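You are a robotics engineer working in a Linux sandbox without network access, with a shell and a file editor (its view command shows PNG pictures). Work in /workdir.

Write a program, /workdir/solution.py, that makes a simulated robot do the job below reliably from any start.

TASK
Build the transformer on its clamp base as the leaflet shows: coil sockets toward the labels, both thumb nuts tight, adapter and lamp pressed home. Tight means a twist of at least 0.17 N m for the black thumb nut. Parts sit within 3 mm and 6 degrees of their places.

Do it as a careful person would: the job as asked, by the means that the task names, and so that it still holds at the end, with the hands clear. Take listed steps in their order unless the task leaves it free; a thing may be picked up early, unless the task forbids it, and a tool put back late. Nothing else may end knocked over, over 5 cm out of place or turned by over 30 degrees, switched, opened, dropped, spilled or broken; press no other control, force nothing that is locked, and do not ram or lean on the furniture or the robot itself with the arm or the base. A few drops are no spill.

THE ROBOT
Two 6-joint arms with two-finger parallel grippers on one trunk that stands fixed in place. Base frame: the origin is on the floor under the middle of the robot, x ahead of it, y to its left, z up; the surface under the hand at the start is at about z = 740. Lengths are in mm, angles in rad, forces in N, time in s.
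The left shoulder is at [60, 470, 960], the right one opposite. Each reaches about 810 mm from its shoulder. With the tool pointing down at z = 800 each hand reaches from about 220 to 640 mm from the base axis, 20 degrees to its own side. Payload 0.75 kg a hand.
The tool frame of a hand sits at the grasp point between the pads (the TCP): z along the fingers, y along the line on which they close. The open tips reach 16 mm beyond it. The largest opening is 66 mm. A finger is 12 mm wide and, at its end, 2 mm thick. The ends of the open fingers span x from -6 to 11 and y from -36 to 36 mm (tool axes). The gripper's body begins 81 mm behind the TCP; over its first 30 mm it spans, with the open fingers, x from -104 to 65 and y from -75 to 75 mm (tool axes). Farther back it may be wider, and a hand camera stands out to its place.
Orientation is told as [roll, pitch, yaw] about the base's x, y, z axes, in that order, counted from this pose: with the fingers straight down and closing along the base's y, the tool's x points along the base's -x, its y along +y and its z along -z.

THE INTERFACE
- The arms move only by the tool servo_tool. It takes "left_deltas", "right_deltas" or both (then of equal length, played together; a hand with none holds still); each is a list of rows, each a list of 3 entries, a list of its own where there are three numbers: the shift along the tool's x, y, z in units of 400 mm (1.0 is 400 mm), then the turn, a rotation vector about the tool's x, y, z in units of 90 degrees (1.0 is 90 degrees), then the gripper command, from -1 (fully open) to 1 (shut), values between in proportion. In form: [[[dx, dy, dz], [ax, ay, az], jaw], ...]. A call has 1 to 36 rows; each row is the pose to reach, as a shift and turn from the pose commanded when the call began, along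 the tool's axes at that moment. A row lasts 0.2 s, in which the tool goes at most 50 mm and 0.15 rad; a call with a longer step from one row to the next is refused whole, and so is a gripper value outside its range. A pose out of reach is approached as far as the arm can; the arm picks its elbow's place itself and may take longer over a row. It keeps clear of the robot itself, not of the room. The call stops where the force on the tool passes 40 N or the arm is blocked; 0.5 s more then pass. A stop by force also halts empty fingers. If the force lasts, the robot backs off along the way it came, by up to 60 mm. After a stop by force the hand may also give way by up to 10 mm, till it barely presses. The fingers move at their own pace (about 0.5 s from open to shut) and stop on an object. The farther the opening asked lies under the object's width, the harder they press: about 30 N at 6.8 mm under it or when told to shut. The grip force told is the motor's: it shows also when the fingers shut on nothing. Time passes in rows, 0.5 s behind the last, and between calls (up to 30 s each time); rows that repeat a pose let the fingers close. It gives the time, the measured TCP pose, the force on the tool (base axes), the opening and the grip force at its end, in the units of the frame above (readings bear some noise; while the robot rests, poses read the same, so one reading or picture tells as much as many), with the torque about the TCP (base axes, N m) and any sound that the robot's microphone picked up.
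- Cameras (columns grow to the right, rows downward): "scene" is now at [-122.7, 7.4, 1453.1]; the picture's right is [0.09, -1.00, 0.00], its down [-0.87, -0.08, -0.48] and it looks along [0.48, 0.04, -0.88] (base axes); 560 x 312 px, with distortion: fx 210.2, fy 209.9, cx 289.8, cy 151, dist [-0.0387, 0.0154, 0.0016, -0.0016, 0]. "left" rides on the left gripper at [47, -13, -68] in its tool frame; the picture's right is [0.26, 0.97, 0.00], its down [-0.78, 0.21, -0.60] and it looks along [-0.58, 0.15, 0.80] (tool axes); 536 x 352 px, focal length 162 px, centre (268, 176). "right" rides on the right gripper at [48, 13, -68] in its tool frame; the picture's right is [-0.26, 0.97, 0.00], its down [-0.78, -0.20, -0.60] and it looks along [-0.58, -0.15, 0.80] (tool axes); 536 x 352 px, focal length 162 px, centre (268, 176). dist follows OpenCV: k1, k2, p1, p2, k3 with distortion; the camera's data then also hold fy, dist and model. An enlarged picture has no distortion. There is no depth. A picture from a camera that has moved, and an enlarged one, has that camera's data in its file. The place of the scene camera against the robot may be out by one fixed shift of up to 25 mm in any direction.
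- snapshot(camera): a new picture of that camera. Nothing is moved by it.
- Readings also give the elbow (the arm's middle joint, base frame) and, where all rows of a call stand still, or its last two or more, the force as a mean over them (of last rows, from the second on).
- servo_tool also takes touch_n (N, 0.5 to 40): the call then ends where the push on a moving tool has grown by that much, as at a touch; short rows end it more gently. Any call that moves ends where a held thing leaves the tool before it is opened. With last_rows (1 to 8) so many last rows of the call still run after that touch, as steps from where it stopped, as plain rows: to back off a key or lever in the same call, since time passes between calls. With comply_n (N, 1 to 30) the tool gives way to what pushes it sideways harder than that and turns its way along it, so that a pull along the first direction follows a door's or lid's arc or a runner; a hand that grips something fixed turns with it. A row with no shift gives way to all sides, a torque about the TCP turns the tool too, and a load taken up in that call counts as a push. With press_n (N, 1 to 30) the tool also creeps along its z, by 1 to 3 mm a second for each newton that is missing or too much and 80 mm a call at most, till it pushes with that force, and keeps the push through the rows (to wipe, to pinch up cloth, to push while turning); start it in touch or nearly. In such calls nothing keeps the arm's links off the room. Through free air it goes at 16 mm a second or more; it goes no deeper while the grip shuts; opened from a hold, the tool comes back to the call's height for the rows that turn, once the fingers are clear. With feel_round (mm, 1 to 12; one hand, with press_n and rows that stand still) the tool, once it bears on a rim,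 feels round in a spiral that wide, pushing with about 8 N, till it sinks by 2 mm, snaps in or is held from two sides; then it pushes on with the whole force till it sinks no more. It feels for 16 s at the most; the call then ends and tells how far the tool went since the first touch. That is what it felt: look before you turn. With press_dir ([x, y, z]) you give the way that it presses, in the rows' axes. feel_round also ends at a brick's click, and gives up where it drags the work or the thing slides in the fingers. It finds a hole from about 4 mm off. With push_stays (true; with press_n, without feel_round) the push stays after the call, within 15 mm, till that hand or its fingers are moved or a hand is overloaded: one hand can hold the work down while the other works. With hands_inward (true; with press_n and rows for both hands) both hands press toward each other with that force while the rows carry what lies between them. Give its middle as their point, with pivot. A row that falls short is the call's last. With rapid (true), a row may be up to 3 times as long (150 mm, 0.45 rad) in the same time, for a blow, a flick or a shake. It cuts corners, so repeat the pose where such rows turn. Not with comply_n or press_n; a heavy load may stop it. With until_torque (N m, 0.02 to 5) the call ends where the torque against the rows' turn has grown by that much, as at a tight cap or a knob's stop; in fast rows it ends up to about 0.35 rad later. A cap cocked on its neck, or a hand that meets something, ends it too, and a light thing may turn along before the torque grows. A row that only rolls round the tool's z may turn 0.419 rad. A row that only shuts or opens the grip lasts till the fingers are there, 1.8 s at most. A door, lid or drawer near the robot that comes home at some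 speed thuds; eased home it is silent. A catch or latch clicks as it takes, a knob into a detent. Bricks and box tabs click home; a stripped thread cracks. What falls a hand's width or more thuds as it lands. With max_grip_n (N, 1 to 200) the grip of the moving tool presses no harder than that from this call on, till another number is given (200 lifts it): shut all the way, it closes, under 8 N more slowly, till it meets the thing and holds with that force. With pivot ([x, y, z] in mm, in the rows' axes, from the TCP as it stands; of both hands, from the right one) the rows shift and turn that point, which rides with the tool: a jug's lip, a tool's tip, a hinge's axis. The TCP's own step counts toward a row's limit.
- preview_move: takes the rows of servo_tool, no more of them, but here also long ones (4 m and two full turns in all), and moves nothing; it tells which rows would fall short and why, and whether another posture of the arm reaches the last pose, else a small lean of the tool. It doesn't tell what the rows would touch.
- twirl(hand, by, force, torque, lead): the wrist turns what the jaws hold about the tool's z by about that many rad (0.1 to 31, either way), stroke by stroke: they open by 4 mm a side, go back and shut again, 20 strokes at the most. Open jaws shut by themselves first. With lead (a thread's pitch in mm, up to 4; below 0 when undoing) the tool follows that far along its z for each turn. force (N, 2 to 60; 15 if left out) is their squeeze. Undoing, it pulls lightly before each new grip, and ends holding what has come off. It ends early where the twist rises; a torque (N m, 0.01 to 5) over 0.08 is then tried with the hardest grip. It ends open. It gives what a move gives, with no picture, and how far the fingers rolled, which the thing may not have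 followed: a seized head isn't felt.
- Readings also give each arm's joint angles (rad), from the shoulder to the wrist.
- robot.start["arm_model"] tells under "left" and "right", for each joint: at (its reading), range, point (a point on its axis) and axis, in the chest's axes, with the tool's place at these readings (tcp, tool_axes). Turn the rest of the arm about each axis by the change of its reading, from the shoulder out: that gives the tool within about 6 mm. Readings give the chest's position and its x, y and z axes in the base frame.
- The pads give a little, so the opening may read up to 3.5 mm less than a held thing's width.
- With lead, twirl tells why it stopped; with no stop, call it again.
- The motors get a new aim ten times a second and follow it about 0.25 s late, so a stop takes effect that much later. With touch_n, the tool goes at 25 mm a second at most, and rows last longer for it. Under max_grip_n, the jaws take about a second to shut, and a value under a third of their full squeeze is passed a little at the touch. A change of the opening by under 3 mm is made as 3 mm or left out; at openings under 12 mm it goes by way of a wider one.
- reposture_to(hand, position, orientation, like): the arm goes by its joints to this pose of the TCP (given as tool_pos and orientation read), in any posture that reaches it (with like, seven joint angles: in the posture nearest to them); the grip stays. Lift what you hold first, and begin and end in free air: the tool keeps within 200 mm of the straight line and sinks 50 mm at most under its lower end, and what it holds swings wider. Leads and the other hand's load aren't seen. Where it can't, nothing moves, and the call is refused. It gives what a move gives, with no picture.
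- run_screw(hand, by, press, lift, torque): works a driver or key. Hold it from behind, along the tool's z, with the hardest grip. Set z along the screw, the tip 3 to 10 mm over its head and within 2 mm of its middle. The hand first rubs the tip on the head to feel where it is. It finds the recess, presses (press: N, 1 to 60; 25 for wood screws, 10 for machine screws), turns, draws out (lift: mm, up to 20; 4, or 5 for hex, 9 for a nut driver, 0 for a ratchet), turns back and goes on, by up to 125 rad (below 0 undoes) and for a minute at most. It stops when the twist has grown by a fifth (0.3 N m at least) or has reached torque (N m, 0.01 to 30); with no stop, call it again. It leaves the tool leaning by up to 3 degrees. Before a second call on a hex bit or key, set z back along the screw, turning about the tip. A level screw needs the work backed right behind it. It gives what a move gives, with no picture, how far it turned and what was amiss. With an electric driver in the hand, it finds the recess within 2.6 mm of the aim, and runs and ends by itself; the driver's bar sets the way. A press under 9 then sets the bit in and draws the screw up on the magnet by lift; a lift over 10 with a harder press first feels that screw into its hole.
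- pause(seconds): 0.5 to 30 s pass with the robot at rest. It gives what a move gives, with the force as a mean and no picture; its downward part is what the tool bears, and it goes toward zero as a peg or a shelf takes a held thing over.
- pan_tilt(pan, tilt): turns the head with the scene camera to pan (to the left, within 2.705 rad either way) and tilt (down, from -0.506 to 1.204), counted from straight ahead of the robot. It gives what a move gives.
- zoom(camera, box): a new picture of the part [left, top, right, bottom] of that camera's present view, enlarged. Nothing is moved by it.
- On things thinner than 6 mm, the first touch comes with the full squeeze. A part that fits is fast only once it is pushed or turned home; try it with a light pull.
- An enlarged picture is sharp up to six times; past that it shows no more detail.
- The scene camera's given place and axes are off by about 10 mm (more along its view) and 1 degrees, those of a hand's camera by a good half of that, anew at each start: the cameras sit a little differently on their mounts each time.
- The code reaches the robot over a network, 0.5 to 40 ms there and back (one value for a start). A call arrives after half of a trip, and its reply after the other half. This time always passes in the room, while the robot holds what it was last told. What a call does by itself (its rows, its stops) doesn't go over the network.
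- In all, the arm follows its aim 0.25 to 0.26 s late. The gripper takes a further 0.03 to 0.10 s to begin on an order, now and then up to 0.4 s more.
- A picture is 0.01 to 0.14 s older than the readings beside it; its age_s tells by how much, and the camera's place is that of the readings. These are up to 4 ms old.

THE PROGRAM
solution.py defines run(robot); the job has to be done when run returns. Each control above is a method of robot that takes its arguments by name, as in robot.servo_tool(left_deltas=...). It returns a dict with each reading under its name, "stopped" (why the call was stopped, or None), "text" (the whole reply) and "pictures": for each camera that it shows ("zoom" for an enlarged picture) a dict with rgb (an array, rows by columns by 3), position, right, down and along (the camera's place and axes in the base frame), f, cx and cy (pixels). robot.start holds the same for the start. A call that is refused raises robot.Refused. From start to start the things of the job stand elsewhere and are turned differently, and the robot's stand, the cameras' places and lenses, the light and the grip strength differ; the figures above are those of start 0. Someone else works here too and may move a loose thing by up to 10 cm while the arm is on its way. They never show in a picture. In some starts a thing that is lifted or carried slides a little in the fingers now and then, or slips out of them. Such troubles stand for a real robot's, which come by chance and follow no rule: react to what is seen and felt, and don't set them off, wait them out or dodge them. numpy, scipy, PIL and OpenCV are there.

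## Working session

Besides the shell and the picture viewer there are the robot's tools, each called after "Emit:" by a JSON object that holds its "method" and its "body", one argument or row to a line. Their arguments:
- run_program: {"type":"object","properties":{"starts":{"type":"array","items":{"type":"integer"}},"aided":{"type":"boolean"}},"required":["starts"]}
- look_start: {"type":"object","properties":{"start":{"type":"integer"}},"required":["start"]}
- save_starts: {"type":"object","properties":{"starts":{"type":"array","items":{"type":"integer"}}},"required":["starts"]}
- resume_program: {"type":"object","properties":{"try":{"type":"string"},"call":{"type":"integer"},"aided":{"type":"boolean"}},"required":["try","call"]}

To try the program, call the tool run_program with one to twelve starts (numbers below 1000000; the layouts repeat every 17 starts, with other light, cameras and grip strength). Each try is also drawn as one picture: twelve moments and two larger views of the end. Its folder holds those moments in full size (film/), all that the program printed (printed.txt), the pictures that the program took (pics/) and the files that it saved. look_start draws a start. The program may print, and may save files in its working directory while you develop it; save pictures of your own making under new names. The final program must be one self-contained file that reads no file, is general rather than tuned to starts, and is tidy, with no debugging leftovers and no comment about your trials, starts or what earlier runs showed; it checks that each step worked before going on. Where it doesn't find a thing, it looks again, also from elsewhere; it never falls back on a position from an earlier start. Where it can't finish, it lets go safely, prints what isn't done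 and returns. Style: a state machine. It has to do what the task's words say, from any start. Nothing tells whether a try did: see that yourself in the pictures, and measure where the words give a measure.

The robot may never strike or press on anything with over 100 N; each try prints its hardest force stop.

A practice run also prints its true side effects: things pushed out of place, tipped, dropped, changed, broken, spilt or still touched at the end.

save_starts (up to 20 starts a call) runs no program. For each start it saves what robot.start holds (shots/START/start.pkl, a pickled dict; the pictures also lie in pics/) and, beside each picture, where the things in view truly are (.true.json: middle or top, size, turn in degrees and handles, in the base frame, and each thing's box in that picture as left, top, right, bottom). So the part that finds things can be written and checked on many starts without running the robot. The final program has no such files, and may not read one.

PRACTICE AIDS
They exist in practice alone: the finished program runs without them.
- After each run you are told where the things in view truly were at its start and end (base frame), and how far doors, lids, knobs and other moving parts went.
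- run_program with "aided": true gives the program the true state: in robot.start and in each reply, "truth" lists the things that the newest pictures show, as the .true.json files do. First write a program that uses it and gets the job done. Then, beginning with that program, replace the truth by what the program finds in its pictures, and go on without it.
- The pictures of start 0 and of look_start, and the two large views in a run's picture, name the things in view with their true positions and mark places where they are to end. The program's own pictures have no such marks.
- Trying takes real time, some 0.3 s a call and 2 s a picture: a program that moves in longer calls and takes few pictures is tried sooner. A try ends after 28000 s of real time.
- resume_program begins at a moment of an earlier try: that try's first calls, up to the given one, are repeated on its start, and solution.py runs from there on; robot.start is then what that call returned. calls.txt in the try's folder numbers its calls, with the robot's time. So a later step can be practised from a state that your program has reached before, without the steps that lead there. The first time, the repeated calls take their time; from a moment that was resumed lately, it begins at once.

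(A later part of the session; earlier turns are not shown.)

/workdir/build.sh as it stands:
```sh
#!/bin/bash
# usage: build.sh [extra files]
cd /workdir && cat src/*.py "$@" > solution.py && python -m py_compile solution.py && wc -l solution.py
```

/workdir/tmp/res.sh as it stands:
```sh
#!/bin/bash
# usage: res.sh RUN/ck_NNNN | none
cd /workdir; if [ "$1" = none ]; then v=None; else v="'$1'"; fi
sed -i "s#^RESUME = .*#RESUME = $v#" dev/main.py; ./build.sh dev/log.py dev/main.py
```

```bash
cd /workdir && cat src/e_arm.py
```

```text
# ---------------------------------------------------------------------------
# Kinematics, for whole arrays of postures at once
# ---------------------------------------------------------------------------

SHOULDERS = {"left": np.array([60.0, 470.0, 960.0]), "right": np.array([60.0, -470.0, 960.0])}
UPPER_ARM, ELBOW_SET, FOREARM, HAND_LENGTH = np.hypot(60, 300), np.arctan2(60, 300), 300.0, 199.7
TOOL_IN_WRIST, TOOL_DOWN = rot_y(90 * DEG), rot_y(np.pi)
LOWEST = np.array([-2.0, -1.5, 0.42, -2.9, 0.22, -2.95])
HIGHEST = np.array([2.0, 1.19, 2.95, 2.9, 2.0, 2.95])


def spin(axis, angles):
    i, j = (axis + 1) % 3, (axis + 2) % 3
    R = np.zeros(np.shape(angles) + (3, 3))
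    R[..., axis, axis] = 1
    R[..., i, i] = R[..., j, j] = np.cos(angles)
    R[..., j, i] = np.sin(angles)
    R[..., i, j] = -R[..., j, i]
    return R


def chain(q):
    """Tool pose, elbow, wrist and joint axes, from the shoulder."""
    q = np.moveaxis(np.asarray(q, float), -1, 0)
    waist = spin(2, q[0])
    elbow = waist @ spin(1, q[1]) @ np.array([60.0, 0, 300])
    forearm = waist @ spin(1, q[1] + q[2] - 90 * DEG)
    wrist = elbow + FOREARM * forearm[..., 0]
    pitched = forearm @ spin(0, q[3]) @ spin(1, q[4])
    T = np.zeros(q.shape[1:] + (4, 4))
    T[..., :3, :3] = pitched @ spin(0, q[5]) @ TOOL_IN_WRIST
    T[..., :3, 3], T[..., 3, 3] = wrist + HAND_LENGTH * pitched[..., 0], 1
    axes = [waist[..., 2], waist[..., 1], waist[..., 1], forearm[..., 0], pitched[..., 1], pitched[..., 0]]
    return T, elbow, wrist, np.stack(axes, -2)


def forward(q):
    return chain(q)[0]


def jacobian(q):
    """Change of the tool's pose, along its own axes, per change of each joint."""
    T, elbow, wrist, axes = chain(q)
    levers = T[:3, 3] - np.array([np.zeros(3), np.zeros(3), elbow, wrist, wrist, wrist])
    return np.hstack([np.cross(axes, levers) @ T[:3, :3], axes @ T[:3, :3]]).T


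def inverse(T):
    """Joint angles with the elbow up and the wrist bent forward; a stretched arm if out of reach."""
    wrist = T[..., :3, 3] - HAND_LENGTH * T[..., :3, 2]
    out, up = np.hypot(wrist[..., 0], wrist[..., 1]), wrist[..., 2]
    cosine = (out ** 2 + up ** 2 - UPPER_ARM ** 2 - FOREARM ** 2) / (2 * UPPER_ARM * FOREARM)
    bend = np.arccos(np.clip(cosine, -1, 0.99))
    waist = np.arctan2(wrist[..., 1], wrist[..., 0])
    lift = np.arctan2(out, up) - np.arctan2(FOREARM * np.sin(bend), UPPER_ARM + FOREARM * np.cos(bend))
    M = np.swapaxes(spin(2, waist) @ spin(1, lift + bend - 90 * DEG), -1, -2) @ T[..., :3, :3] @ TOOL_IN_WRIST.T
    return np.stack([waist, lift - ELBOW_SET, bend + ELBOW_SET, np.arctan2(M[..., 1, 0], -M[..., 2, 0]),
                     np.arccos(np.clip(M[..., 0, 0], -1, 1)), np.arctan2(M[..., 0, 1], M[..., 0, 2])], -1)


def strain(q, leeway=0.0):
    """A cost that rises toward the limits of the joints and is infinite near them."""
    spare = np.minimum(q - LOWEST, HIGHEST - q) - (0, 0.03, 0.1, 0.1, 0.08, 0.1)
    cost = (ramp(spare, 0.35, 0) ** 2).sum(-1) + 3 * ramp(spare[..., 1], 0, -0.04) + 0.04 * q[..., 3] ** 2
    return np.where((spare > -np.maximum(leeway, (0, 0.04, 0, 0, 0, 0))).all(-1), cost, np.inf)


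def burden(q, weight):
    """The torque in N m that the arm's own weight and a load put on the shoulder."""
    T, elbow, wrist, axes = chain(q)
    moment = 8.6 * elbow + 11.8 * wrist + (6.2 + weight) * T[..., :3, 3]
    return (np.cross(UP, moment) * axes[..., 1, :]).sum(-1) / 1000


def with_shoulder_at(angle, q):
    """A posture that puts the tool where q does, and tilts it as little as the shoulder's angle allows."""
    T, others, weights = forward(q), [0, 2, 3, 4, 5], np.array([1, 1, 1, 40, 40, 40])
    held = q + (angle - q[1]) * np.array([0, 1, -1.5, 0, 0.5, 0])
    for _ in range(5):
        J = jacobian(held)[:, others] * weights[:, None]
        held[others] += np.linalg.lstsq(J, change_between(forward(held), T) * weights, rcond=None)[0]
        held[others] = np.clip(held, np.minimum(LOWEST, q), np.maximum(HIGHEST, q))[others]
    return held


def blend(A, B, part):
    return nudge(A, part * change_between(A, B))


# ---------------------------------------------------------------------------
# Driving an arm
# ---------------------------------------------------------------------------

class Setback(Exception):
    """A step has not worked; the job may go on after a fresh look."""


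class Linkage(Node):
    """The joints: their readings, and the offsets by which the true angles differ."""

    def __init__(self, belief, root, read):
        self.belief, self.parent, self.read, self.offsets = belief, root, read, np.zeros(6)
        self.slot = belief.add(self, np.diag([0.008, 0.008, 0.008, 0.025, 0.025, 0.045]) ** 2)

    @property
    def local(self):
        return forward(self.read + self.offsets)

    def slope(self):
        return adjoint(self.place) @ jacobian(self.read + self.offsets)

    def shift(self, change):
        self.offsets = self.offsets + change


class Drive:
    """How far the aim must lead each soft joint: its sag, plus its friction in the way it moves.

    A Kalman filter learns the rest: a drift of the tool's pose that changes as the aim moves on,
    and for each joint an offset and more or less friction."""

    STIFFNESS = np.array([100.0, 265, 227, 50, 100, 20])  # N m / rad
    SAG = np.array([0, 26, 9.5, 38, 17.6, 0]) / 1000  # rad, with the hand 500 mm out from the joint
    FRICTION = np.array([2.3, 2.9, 2.8, 2.3, 2.9, 2.6]) / 1000
    LOAD_FRICTION = np.array([0, 17.3, 5.6, 0, 0, 0]) / 1000
    SCATTER = np.diag(np.repeat([0.7, 0.002, 0.001, 0.0007], [3, 3, 6, 6]) ** 2)
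    MEMORY = np.repeat([30.0, 1000, 1e5], 6)  # mm

    def __init__(self):
        self.learned, self.covariance = np.zeros(18), self.SCATTER.copy()

    def slope(self, q, way):
        to_tool = np.kron(np.eye(2), forward(q)[:3, :3].T)
        return np.c_[np.linalg.solve(jacobian(q), to_tool), np.eye(6), np.diag(way)]

    def lead(self, q, way, push, weight):
        """push is the force that the tool is to exert and weight what it carries, in N."""
        T, elbow, wrist, axes = chain(q)
        joints = np.array([np.zeros(3), np.zeros(3), elbow, wrist, wrist, wrist])
        lever = (np.cross((wrist + T[:3, 3]) / 2 - joints, UP) * axes).sum(1) / 500
        bend = jacobian(q)[:3].T @ ((push + weight * UP) @ T[:3, :3]) / 1000 / self.STIFFNESS
        friction = self.FRICTION + self.LOAD_FRICTION * np.abs(lever) * (1 + weight / 25)
        return self.SAG * lever + bend + way * friction + self.slope(q, way) @ self.learned

    def forget(self, distance):
        kept = np.exp(-distance / self.MEMORY)
        self.learned *= kept
        self.covariance = self.covariance * np.outer(kept, kept) + self.SCATTER * (1 - kept ** 2)

    def learn(self, q, way, moved, shortfall):
        """Returns the part of the joints' shortfall that is real, not rounding of the encoders."""
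        H = self.slope(q, way) * moved[:, None]
        cross = self.covariance @ H.T
        gain = cross @ np.linalg.inv(H @ cross + 0.001 ** 2 * np.eye(6))
        self.learned += gain @ shortfall
        self.covariance -= gain @ cross.T
        return H @ gain @ shortfall


class Arm:
    """One arm. Its aim is what the servo is told, and its goal the joint readings which that is meant to give."""

    CAMERAS = {
        "left": pose((47.4, -12.5, -68), Rotation.from_euler("ZX", (75.16, -36.63), degrees=True).as_matrix()),
        "right": pose((47.3, 12.5, -67.8), Rotation.from_euler("ZX", (104.84, -36.62), degrees=True).as_matrix())}
    SLACK = spread(0.7, 0.2)
    ROUNDING = 0.0014  # of the joint readings

    def __init__(self, robot, side, belief):
        self.robot, self.side = robot, side
        self.root = Node(belief, None, pose(SHOULDERS[side]), spread((2, 2, 3), 0.15))
        self.joints = Linkage(belief, self.root, self.reading(robot.start))
        self.tool = Node(belief, self.joints, np.eye(4), self.SLACK)
        self.camera = Node(belief, self.tool, self.CAMERAS[side], spread((3.5, 3.5, 7.5), 0.45))
        self.drive, self.push, self.way = Drive(), np.zeros(3), np.zeros(6)
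        self.aim = self.goal = self.joints.read
        self.jaw, self.load, self.reply, self.synced = FULL_OPENING, None, robot.start, False
        self.strength = 14.6  # N m: under a greater burden the shoulder holds, but cannot rise
        self.grudges = []  # poses of the tool at which something has failed
        self.sounds = ""

    @property
    def place(self):
        return self.tool.place

    @property
    def opening(self):
        return self.reply[self.side + "_gripper_width"]

    @property
    def posture(self):
        return self.joints.read + self.joints.offsets

    @property
    def weight(self):
        return self.load.kind.weight if self.load else 0

    @property
    def twist(self):
        """The torque against a clockwise roll."""
        return -self.place[:3, 2] @ self.reply[self.side + "_wrist_torque"]

    def reading(self, reply):
        """The joint readings, refined by the finer reading of the tool's pose."""
        mirror = -1 if self.side == "left" else 1
        q = np.delete(reply[self.side + "_joint angles"], 2) * (mirror, 1, 1, mirror, 1, mirror)
        told = pose(reply[self.side + "_tool_pos"] - SHOULDERS[self.side],
                    Rotation.from_euler("xyz", reply[self.side + "_orientation"]).as_matrix() @ TOOL_DOWN)
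        weights = np.array([0.004] * 3 + [1.0] * 3)
        J, miss = jacobian(q) * weights[:, None], change_between(forward(q), told) * weights
        return q + np.linalg.solve(J.T @ J + np.eye(6), J.T @ miss)

    def take_over(self):
        """Sets the servo's aim to a known pose near the present one, as rows count from it."""
        aim = self.aim_for(self.joints.read, np.zeros(6))
        T = forward(aim)
        try:
            self.reply = self.robot.reposture_to(
                hand=self.side, position=(T[:3, 3] + SHOULDERS[self.side]).tolist(),
                orientation=Rotation.from_matrix(T[:3, :3] @ TOOL_DOWN).as_euler("xyz").tolist(),
                like=list(self.reply[self.side + "_joint angles"]))
        except self.robot.Refused:
            return
        self.aim, self.way, self.goal, self.synced = aim, np.zeros(6), self.joints.read, True
        self.check_stop()
        self.note(self.reading(self.reply))

    def check_stop(self):
        """After a stop the servo aims at the pose in which the arm rests; at the end of its reach, near that."""
        stopped = self.reply["stopped"]
        if stopped or "out of reach" in self.reply["text"]:
            self.goal, self.synced = self.reading(self.reply), False
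            self.aim = self.goal if stopped else self.aim_for(self.goal, self.way)
            self.note(self.goal)
            raise Setback(f"the {self.side} arm was stopped: {stopped or 'out of reach'}")

    def posture_for(self, T):
        return inverse(inv(self.root.place) @ T @ inv(self.tool.local))

    def overloaded(self, q):
        return burden(q, self.weight) > self.strength

    def within_strength(self, last, q):
        """The posture q, or the next best one if the shoulder cannot rise to it from the posture last."""
        return with_shoulder_at(last[1], q) if q[1] < last[1] and self.overloaded(last) else q

    def place_at(self, q):
        return self.root.place @ forward(q) @ self.tool.local

    @staticmethod
    def row(origin, aim, jaw):
        step = change_between(forward(origin), forward(aim))
        return [list(step[:3] / 400), list(step[3:] / (90 * DEG)), 1 - 2 * jaw / FULL_OPENING]

    def send(self, aims, jaws=None, **options):
        """Plays one row for each aim, split into as many rows and calls as the servo needs."""
        rows, last = [], self.aim
        for aim, jaw in zip(aims, jaws or [self.jaw] * len(aims)):
            step = change_between(forward(last), forward(aim))
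            pure_roll = norm(step[:5] * (1, 1, 1, 200, 200)) < 1e-6
            count = int(max(norm(step[:3]) / 47, norm(step[3:]) / (0.41 if pure_roll else 0.142))) + 1
            rows += [(last + (aim - last) * (k + 1) / count, jaw) for k in range(count)]
            last = aim
        while rows:
            origin, deltas = self.aim, []
            while rows and len(deltas) < 36 and not (deltas and norm(deltas[-1][1]) > 1.7):
                self.aim, self.jaw = rows.pop(0)
                deltas.append(self.row(origin, self.aim, self.jaw))
            self.reply = self.robot.servo_tool(**{self.side + "_deltas": deltas}, **options)
            self.sounds += str(self.reply.get("heard", ""))
            self.check_stop()
        return self.reading(self.reply)

    def note(self, read):
        distance = norm((read - self.joints.read) * (500, 500, 300, 200, 200, 100))
        self.tool.fade(np.exp(-distance / 100), self.SLACK)
        self.tool.doubt(spread(0.4, 0.1))
        self.joints.read = read

    def aim_for(self, goal, way):
        return goal + self.drive.lead(goal, way, self.push, self.weight)

    def follow(self, postures, free=True, dwell=0):
        """Goes through the postures, a row for each. A move that is not free may meet resistance."""
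        start = last = self.joints.read if free else self.goal
        rows, way = [], self.way
        for q in postures:
            reached = last + self.joints.offsets if free else self.posture
            goal = self.within_strength(reached, q) - self.joints.offsets
            moving = np.abs(goal - last) > 0.0003
            way, last = np.where(moving, np.sign(goal - last), way), np.where(moving, goal, last)
            rows.append((goal, way))
        step = change_between(forward(self.aim), forward(self.aim_for(goal, way)))
        self.drive.forget(norm(step[:3]) + 380 * norm(step[3:]) + 0.5)
        try:
            read = self.send([self.aim_for(*row) for row in rows + rows[-1:] * dwell])
        except Setback:
            if goal[1] < self.joints.read[1] - 0.02 and burden(self.posture, self.weight) > 13.8:
                self.strength = min(self.strength, burden(self.posture, self.weight) - 0.3)
            raise
        self.goal, self.way = goal, way
        if free and self.synced:
            moved = last != start
            real = self.drive.learn(goal, way, moved, goal - read)
            read = np.clip(np.where(moved, goal - real, start), read - self.ROUNDING, read + self.ROUNDING)
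        self.note(read)

    def travel(self, waypoints):
        """Goes along straight lines in joint space, easing in and out of each."""
        postures, last = [], self.posture
        for q in waypoints:
            along_way = forward(np.linspace(last, q, 8))
            steps = np.array([change_between(a, b) for a, b in zip(along_way, along_way[1:])])
            distance, angle = np.linalg.norm(steps.reshape(-1, 2, 3), axis=2).sum(0)
            rows = np.arange(int(max(distance / 34, angle / 0.115, np.abs(q - last).max() / 0.14)) + 3)
            speed = np.minimum(np.minimum(rows + 1, rows[::-1] + 0.7), 3)
            postures += [last + (q - last) * part for part in speed.cumsum() / speed.sum()]
            last = q
        self.follow(postures, dwell=1)

    def slide(self, T, pace=10.0, free=True, dwell=0):
        """Takes the tool straight to T at pace mm a row."""
        start = self.place if free else self.place_at(self.goal + self.joints.offsets)
        step = change_between(start, T)
        count = int(max(norm(step[:3]), 120 * norm(step[3:])) / pace) + 1
        postures = np.array([self.posture_for(blend(start, T, (k + 1) / count)) for k in range(count)])
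        beyond = np.maximum(LOWEST - postures, postures - HIGHEST).max() > 0.07
        if beyond or np.abs(np.diff(postures, axis=0, prepend=[self.posture])).max() > 1:
            raise Setback(f"the {self.side} arm cannot reach")
        self.follow(postures, free, dwell)

    def bear_down(self, force):
        """Leans straight down with a force on what stops the tool; returns whether the servo can aim so far."""
        sinking = np.linalg.solve(jacobian(self.goal), np.r_[-forward(self.goal)[2, :3], 0, 0, 0])
        self.push, self.way = -force * UP, np.tanh(sinking / 0.0004)
        aim = self.aim_for(self.goal, self.way)
        preview = self.robot.preview_move(**{self.side + "_deltas": [self.row(self.aim, aim, self.jaw)]})
        if "fall short" in preview["text"]:
            return False
        self.note(self.send([aim] * 6))
        return True

    def roll(self, angle):
        """Turns the last joint alone to an angle."""
        way = np.r_[self.way[:5], np.sign(angle - self.posture[5])]
        goal = np.r_[self.goal[:5], angle - self.joints.offsets[5]]
        aim = np.r_[self.aim[:5], self.aim_for(goal, way)[5]]
        read = self.send(np.linspace(self.aim, aim, int(abs(aim[5] - self.aim[5]) / 0.41) + 2)[1:])
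        self.goal, self.way = goal, way
        self.note(np.clip(np.r_[self.joints.read[:5], goal[5]], read - self.ROUNDING, read + self.ROUNDING))

    def squeeze(self, opening):
        """Opens or shuts the fingers and leaves the aim as it is."""
        read = self.send([self.aim] * 2, [opening] * 2)
        self.note(np.clip(self.joints.read, read - self.ROUNDING, read + self.ROUNDING))

    def set_jaw(self, opening, **options):
        """Opens or shuts the fingers while the joints rest in the middle of their friction."""
        self.way, self.goal = np.zeros(6), self.joints.read
        aim = self.aim_for(self.goal, self.way)
        opening = float(np.clip(opening, 0, FULL_OPENING))
        read = self.send([aim] * 3, [self.jaw, opening, opening], **options)
        self.note(np.clip(self.goal, read - self.ROUNDING, read + self.ROUNDING))
```

```bash
cd /workdir && grep -v "  fit " runs/064_start182/trace.txt | awk -F'[][ ]' '$2>=295 && $2<=520' | cut -c1-150
```

```text
[296 334s]   off [-10.9  -0.  -11.3   0.2   0.1   0.4]
[298 336s]   off [-0.1  0.5 -0.3  0.3 -0.   0. ]
[299 337s]   width 23.8 24.4 32.6
[302 339s]    swings [0.   0.   0.   0.   0.   0.44 0.41 0.38 0.18 0.19 0.   0.17 0.15]
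[302 339s]   in hand [ 2.2  1.5 -3.8  1.2 -8.   0.3]
[302 339s] == carry (816)
[302 339s] == align (816)
[305 344s]   off seat [-1.  -0.7 29.6  0.4  0.2  0. ] F [2.2, 3.1, 4.4] T[ 3. -4. 32.] y-80 t8
[308 346s]   off seat [ 0.3 -0.1 21.2  0.1 -0.2  0. ] F [-4.2, -5.8, 1.1] T[ 4. -3. 22.] y-81 t7
[311 347s]   off seat [ 0.3 -0.  18.9 -0.1 -0.2  0. ] F [-0.3, -0.2, 4.5] T[ 5. -3. 20.] y-81 t7
[314 349s]   off seat [-1.   0.9 16.6  0.1  0.2 -0. ] F [2.3, 2.1, 4.1] T[ 4. -2. 18.] y-81 t8
[314 349s] == insert (844)
[317 351s]   off seat [-1.1 -0.5 11.9  0.4  0.2  0. ] F [2.4, 5.1, 5.7] T[ 3. -4. 14.] y-81 t8
[320 353s]   off seat [-1.2 -0.1 22.5  0.4  0.6  0. ] F [3.6, 2.2, -6.4] T[ 3. -4. 24.] y-81 t8
[323 354s]   off seat [-0.7  1.2 18.3  0.1  0.2 -0. ] F [-8.0, -12.1, 1.6] T[ 4. -2. 20.] y-81 t8
[326 356s]   off seat [-0.3  0.2 11.8  0.1  0.1  0. ] F [1.6, 3.7, 6.0] T[ 4. -3. 14.] y-81 t8
[329 358s]   off seat [ 0.9  1.  21.7  4.7  6.5 -0. ] F [-0.4, -0.4, -6.5] T[ 4. -2. 22.] y-81 t8
[332 361s]   off seat [ 0.3  0.8 15.5 -0.8 -1.   0. ] F [-13.9, -21.4, 0.1] T[ 4. -2. 16.] y-81 t0
[335 363s]   off seat [ 0.1  2.  12.8 -0.3 -0.6  0. ] F [15.0, 23.1, -1.2] T[ 3. -1. 14.] y-81 t1
[338 364s]   off seat [ 0.6 -2.1 21.8  1.1  1.4  0. ] F [15.6, 23.3, -2.6] T[ 3. -4. 22.] y-81 t2
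[341 366s]   off seat [-0.  -2.  16.4 -0.   0.4  0. ] F [-14.1, -21.5, 0.0] T[ 3. -4. 18.] y-81 t0
[344 368s]   off seat [-0.4 -0.1 12.8 -0.1 -0.6 -0. ] F [-11.2, -20.8, 3.4] T[ 3. -2. 14.] y-81 t0
[347 370s]   off seat [ 0.6 -0.2 21.  -0.6 -1.1  0. ] F [14.3, 23.5, -1.9] T[ 4. -2. 22.] y-81 t1
[350 372s]   off seat [ 1.2  0.3 19.6  1.   1.4  0. ] F [12.3, 20.2, -2.8] T[ 4. -2. 20.] y-81 t2
[353 374s]   off seat [ 1.3  1.8 12.9  0.   0.2  0. ] F [-13.3, -19.3, 1.7] T[ 4.  0. 14.] y-81 t1
[356 376s]   off seat [-1.1  0.1 22.3 -0.8 -1.1  0. ] F [-1.6, -2.8, -6.1] T[ 2. -2. 24.] y-82 t1
[359 378s]   off seat [-1.6  0.4 17.5 -0.9 -1.2  0. ] F [10.7, 15.6, -2.2] T[ 2. -2. 20.] y-82 t3
[362 380s]   off seat [-1.6  0.7 13.5  2.   2.9  0. ] F [14.0, 21.2, -1.5] T[ 2. -2. 14.] y-82 t4
[365 382s]   off seat [-0.  -2.5 18.6  0.2  0.7 -0. ] F [-12.5, -22.0, 0.3] T[ 3. -5. 20.] y-82 t1
[368 383s]   off seat [-0.2 -2.6 14.  -6.3 -7.8  0. ] F [-9.4, -15.7, 0.5] T[ 3. -5. 16.] y-82 t0
[371 387s]   off seat [-1.  -3.  12.4  0.5  0.8 -0. ] F [11.1, 20.3, -4.3] T[ 2. -6. 14.] y-83 t10
[374 388s]   off seat [-1.4  3.5 24.   1.1  1.2  0. ] F [-2.8, -3.7, -6.0] T[ 3.  0. 26.] y-83 t10
[377 390s]   off seat [ 1.1  3.7 16.3 -0.4 -0.6 -0. ] F [-10.3, -18.4, 0.7] T[ 5.  1. 18.] y-83 t9
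[380 392s]   off seat [-1.3  3.2 12.4  0.4  0.9 -0. ] F [2.4, 4.3, 6.9] T[ 3.  0. 14.] y-83 t10
[380 392s] SETBACK thumb nut it comes down on the rim
[380 392s] == recover (993)
[384 395s] == carry (1000)
[384 395s] == align (1000)
[387 398s]   off seat [-1.5 -0.5 30.5 -0.7  0.2  0. ] F [-0.2, -0.5, 2.3] T[-2.  2. 32.] y245 t16
[390 400s]   off seat [ 1.4 -0.2 19.9  0.2 -0.1 -0. ] F [1.7, 6.6, 2.7] T[ 1.  2. 18.] y245 t16
[393 401s]   off seat [-0.6 -0.3 19.5 -0.1  0.1 -0. ] F [-9.0, -22.1, 3.4] T[-1.  2. 20.] y246 t16
[396 402s]   off seat [-0.3  1.  16.5 -0.1 -0.  -0. ] F [8.2, 25.4, -5.9] T[-1.  3. 18.] y246 t16
[396 402s] == insert (1024)
[399 404s]   off seat [-1.5  2.8 14.2  2.2  0.6  0. ] F [5.4, 13.9, 6.9] T[-2.  4. 16.] y246 t15
[402 406s]   off seat [-0.3  0.6 19.9  1.3  0.3  0. ] F [-1.0, -2.6, -5.5] T[-1.  2. 22.] y246 t12
[405 408s]   off seat [ 0.6 -0.7 15.8  0.6  0.3  0. ] F [-7.9, -20.2, 1.6] T[ 0.  1. 16.] y246 t11
[408 410s]   off seat [-1.9  1.5 14.5  1.2  0.7  0. ] F [-9.9, -23.0, 4.7] T[-2.  4. 16.] y246 t11
[411 411s]   off seat [-0.3  1.1 18.9  0.2 -0.1 -0. ] F [-9.5, -23.2, 1.4] T[-1.  3. 20.] y246 t10
[414 413s]   off seat [ 0.4  0.8 15.7  0.5 -0.3 -0. ] F [6.7, 17.4, -4.6] T[ 0.  4. 18.] y246 t10
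[417 414s]   off seat [-1.7  2.  14.4  0.9  0.7  0. ] F [-8.9, -21.5, 5.6] T[-2.  4. 16.] y246 t10
[420 416s]   off seat [-1.9 -0.8 26.1  0.7  1.  -0. ] F [9.2, 23.0, -4.0] T[-3.  2. 26.] y246 t9
[423 418s]   off seat [-1.1 -1.6 15.7  0.3  0.1  0. ] F [0.9, 5.4, 3.4] T[-2.  1. 16.] y246 t9
[426 420s]   off seat [-1.4 -1.4 14.1  1.5  0.4  0. ] F [1.5, 11.7, 8.1] T[-2.  1. 14.] y246 t9
[429 422s]   off seat [-0.3 -0.5 30.   0.4  0.5 -0. ] F [2.7, 8.0, -3.5] T[-1.  2. 30.] y246 t8
[432 423s]   off seat [ 0.6  0.1 14.6  0.7  0.2  0. ] F [3.2, 10.8, 5.5] T[ 0.  3. 14.] y246 t8
[435 425s]   off seat [ 0.9  0.  14.3  0.6  0.   0. ] F [-7.4, -14.7, 7.1] T[ 0.  3. 14.] y246 t8
[438 427s]   off seat [-0.8 -0.2 19.2 -0.1  0.1  0. ] F [-7.7, -21.3, 1.4] T[-2.  3. 20.] y246 t7
[441 428s]   off seat [-1.4 -0.2 16.4 -0.2 -0.   0. ] F [-8.1, -20.0, 1.5] T[-2.  3. 16.] y246 t7
[444 430s]   off seat [-2.   0.  14.6  0.5  0.1  0. ] F [-1.1, -3.9, 6.9] T[-3.  3. 14.] y246 t8
[447 432s]   off seat [ 0.4 -2.9 18.9 -0.2 -0.5 -0. ] F [8.9, 24.9, -3.8] T[ 0.  0. 20.] y246 t7
[450 433s]   off seat [-0.2 -2.9 17.  -0.3 -0.2 -0. ] F [10.4, 26.2, -3.7] T[-1.  0. 18.] y246 t7
[453 435s]   off seat [-0.8 -2.2 14.3  0.6  0.3 -0. ] F [-0.8, -2.4, 7.6] T[-2.  1. 14.] y246 t8
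[456 437s]   off seat [ 0.2  2.1 16.9 -0.1 -0.3 -0. ] F [-1.0, -3.6, 2.2] T[-1.  5. 18.] y246 t7
[459 438s]   off seat [-0.1  2.4 14.9 -0.2 -0.1  0. ] F [3.8, 12.2, -5.3] T[-1.  5. 16.] y246 t7
[462 440s]   off seat [-1.1  5.3 13.9  0.1 -0.1  0. ] F [3.7, 13.5, 6.5] T[-1.  7. 14.] y245 t1
[462 440s] SETBACK thumb nut it comes down on the rim
[462 440s] == recover (1157)
[466 443s] == carry (1164)
[466 443s] == set_down (1164)
[474 454s] == choose (1188)
[474 454s] thumb nut left at [ 385.4  -73.3  756.5   -0.1   -0.  -121.2] grasp [   0.    -6.3   10.1 -114.9 -114.9  -22.9] rest False
[474 454s] == approach (1189)
[479 470s] == grasp (1212)
[483 472s]   off [  6.5   0.3 -17.7   0.5  -0.   -1.1]
[485 474s]   off [  4.2  -0.8 -13.7  -0.1  -0.1  -0.1]
[487 476s]   off [ 1.5 -1.1 -0.9  0.4 -0.1 -0.5]
[489 478s]   width 22.4 24.4 33.0
[491 480s]   in hand [-0.  -0.2  0.1 -0.1 -0.6 -0.1]
[491 480s] == carry (1233)
[491 480s] == align (1233)
[496 493s]   off seat [ 0.4  1.8 30.7  0.4 -0.6  0. ] F [9.8, -5.7, -2.9] T[ 0.  3. 30.] y161 t1
[499 495s]   off seat [-0.3 -0.4 22.7  0.1  0.4 -0. ] F [0.5, 0.3, 3.1] T[ 0.  1. 22.] y160 t2
[502 496s]   off seat [ 0.8 -0.1 19.5 -0.2 -0.1 -0. ] F [2.2, -1.0, 4.1] T[ 1.  1. 20.] y160 t1
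[505 498s]   off seat [-0.4 -0.  15.8 -0.1 -0.   0. ] F [0.0, -0.3, 2.6] T[-1.  1. 16.] y161 t1
[505 498s] == insert (1284)
[508 500s]   off seat [ 1.3  1.6 14.7  0.5 -0.4  0. ] F [1.0, 0.7, 11.5] T[ 1.  3. 14.] y161 t1
[511 502s]   off seat [-0.2 -0.1 18.8 -0.2  0.  -0. ] F [0.8, -1.8, -6.5] T[-1.  1. 18.] y160 t1
[514 504s]   off seat [-0.1  0.2 17.   0.1  0.2 -0. ] F [2.4, -0.8, 4.4] T[ 0.  2. 16.] y161 t1
[517 506s]   off seat [ 0.2 -0.8  7.4 -0.2 -0.  -0. ] F [-0.5, -0.2, 2.7] T[0. 1. 8.] y160 t1
[520 508s]   off seat [ 0.2 -1.3  6.3 -0.2 -0.3 -0. ] F [-1.4, 4.3, 11.6] T[0. 0. 6.] y160 t0
[520 508s] == release (1319)
```

```bash
cd /workdir && tmp/res.sh none
```

```text
2865 solution.py
```

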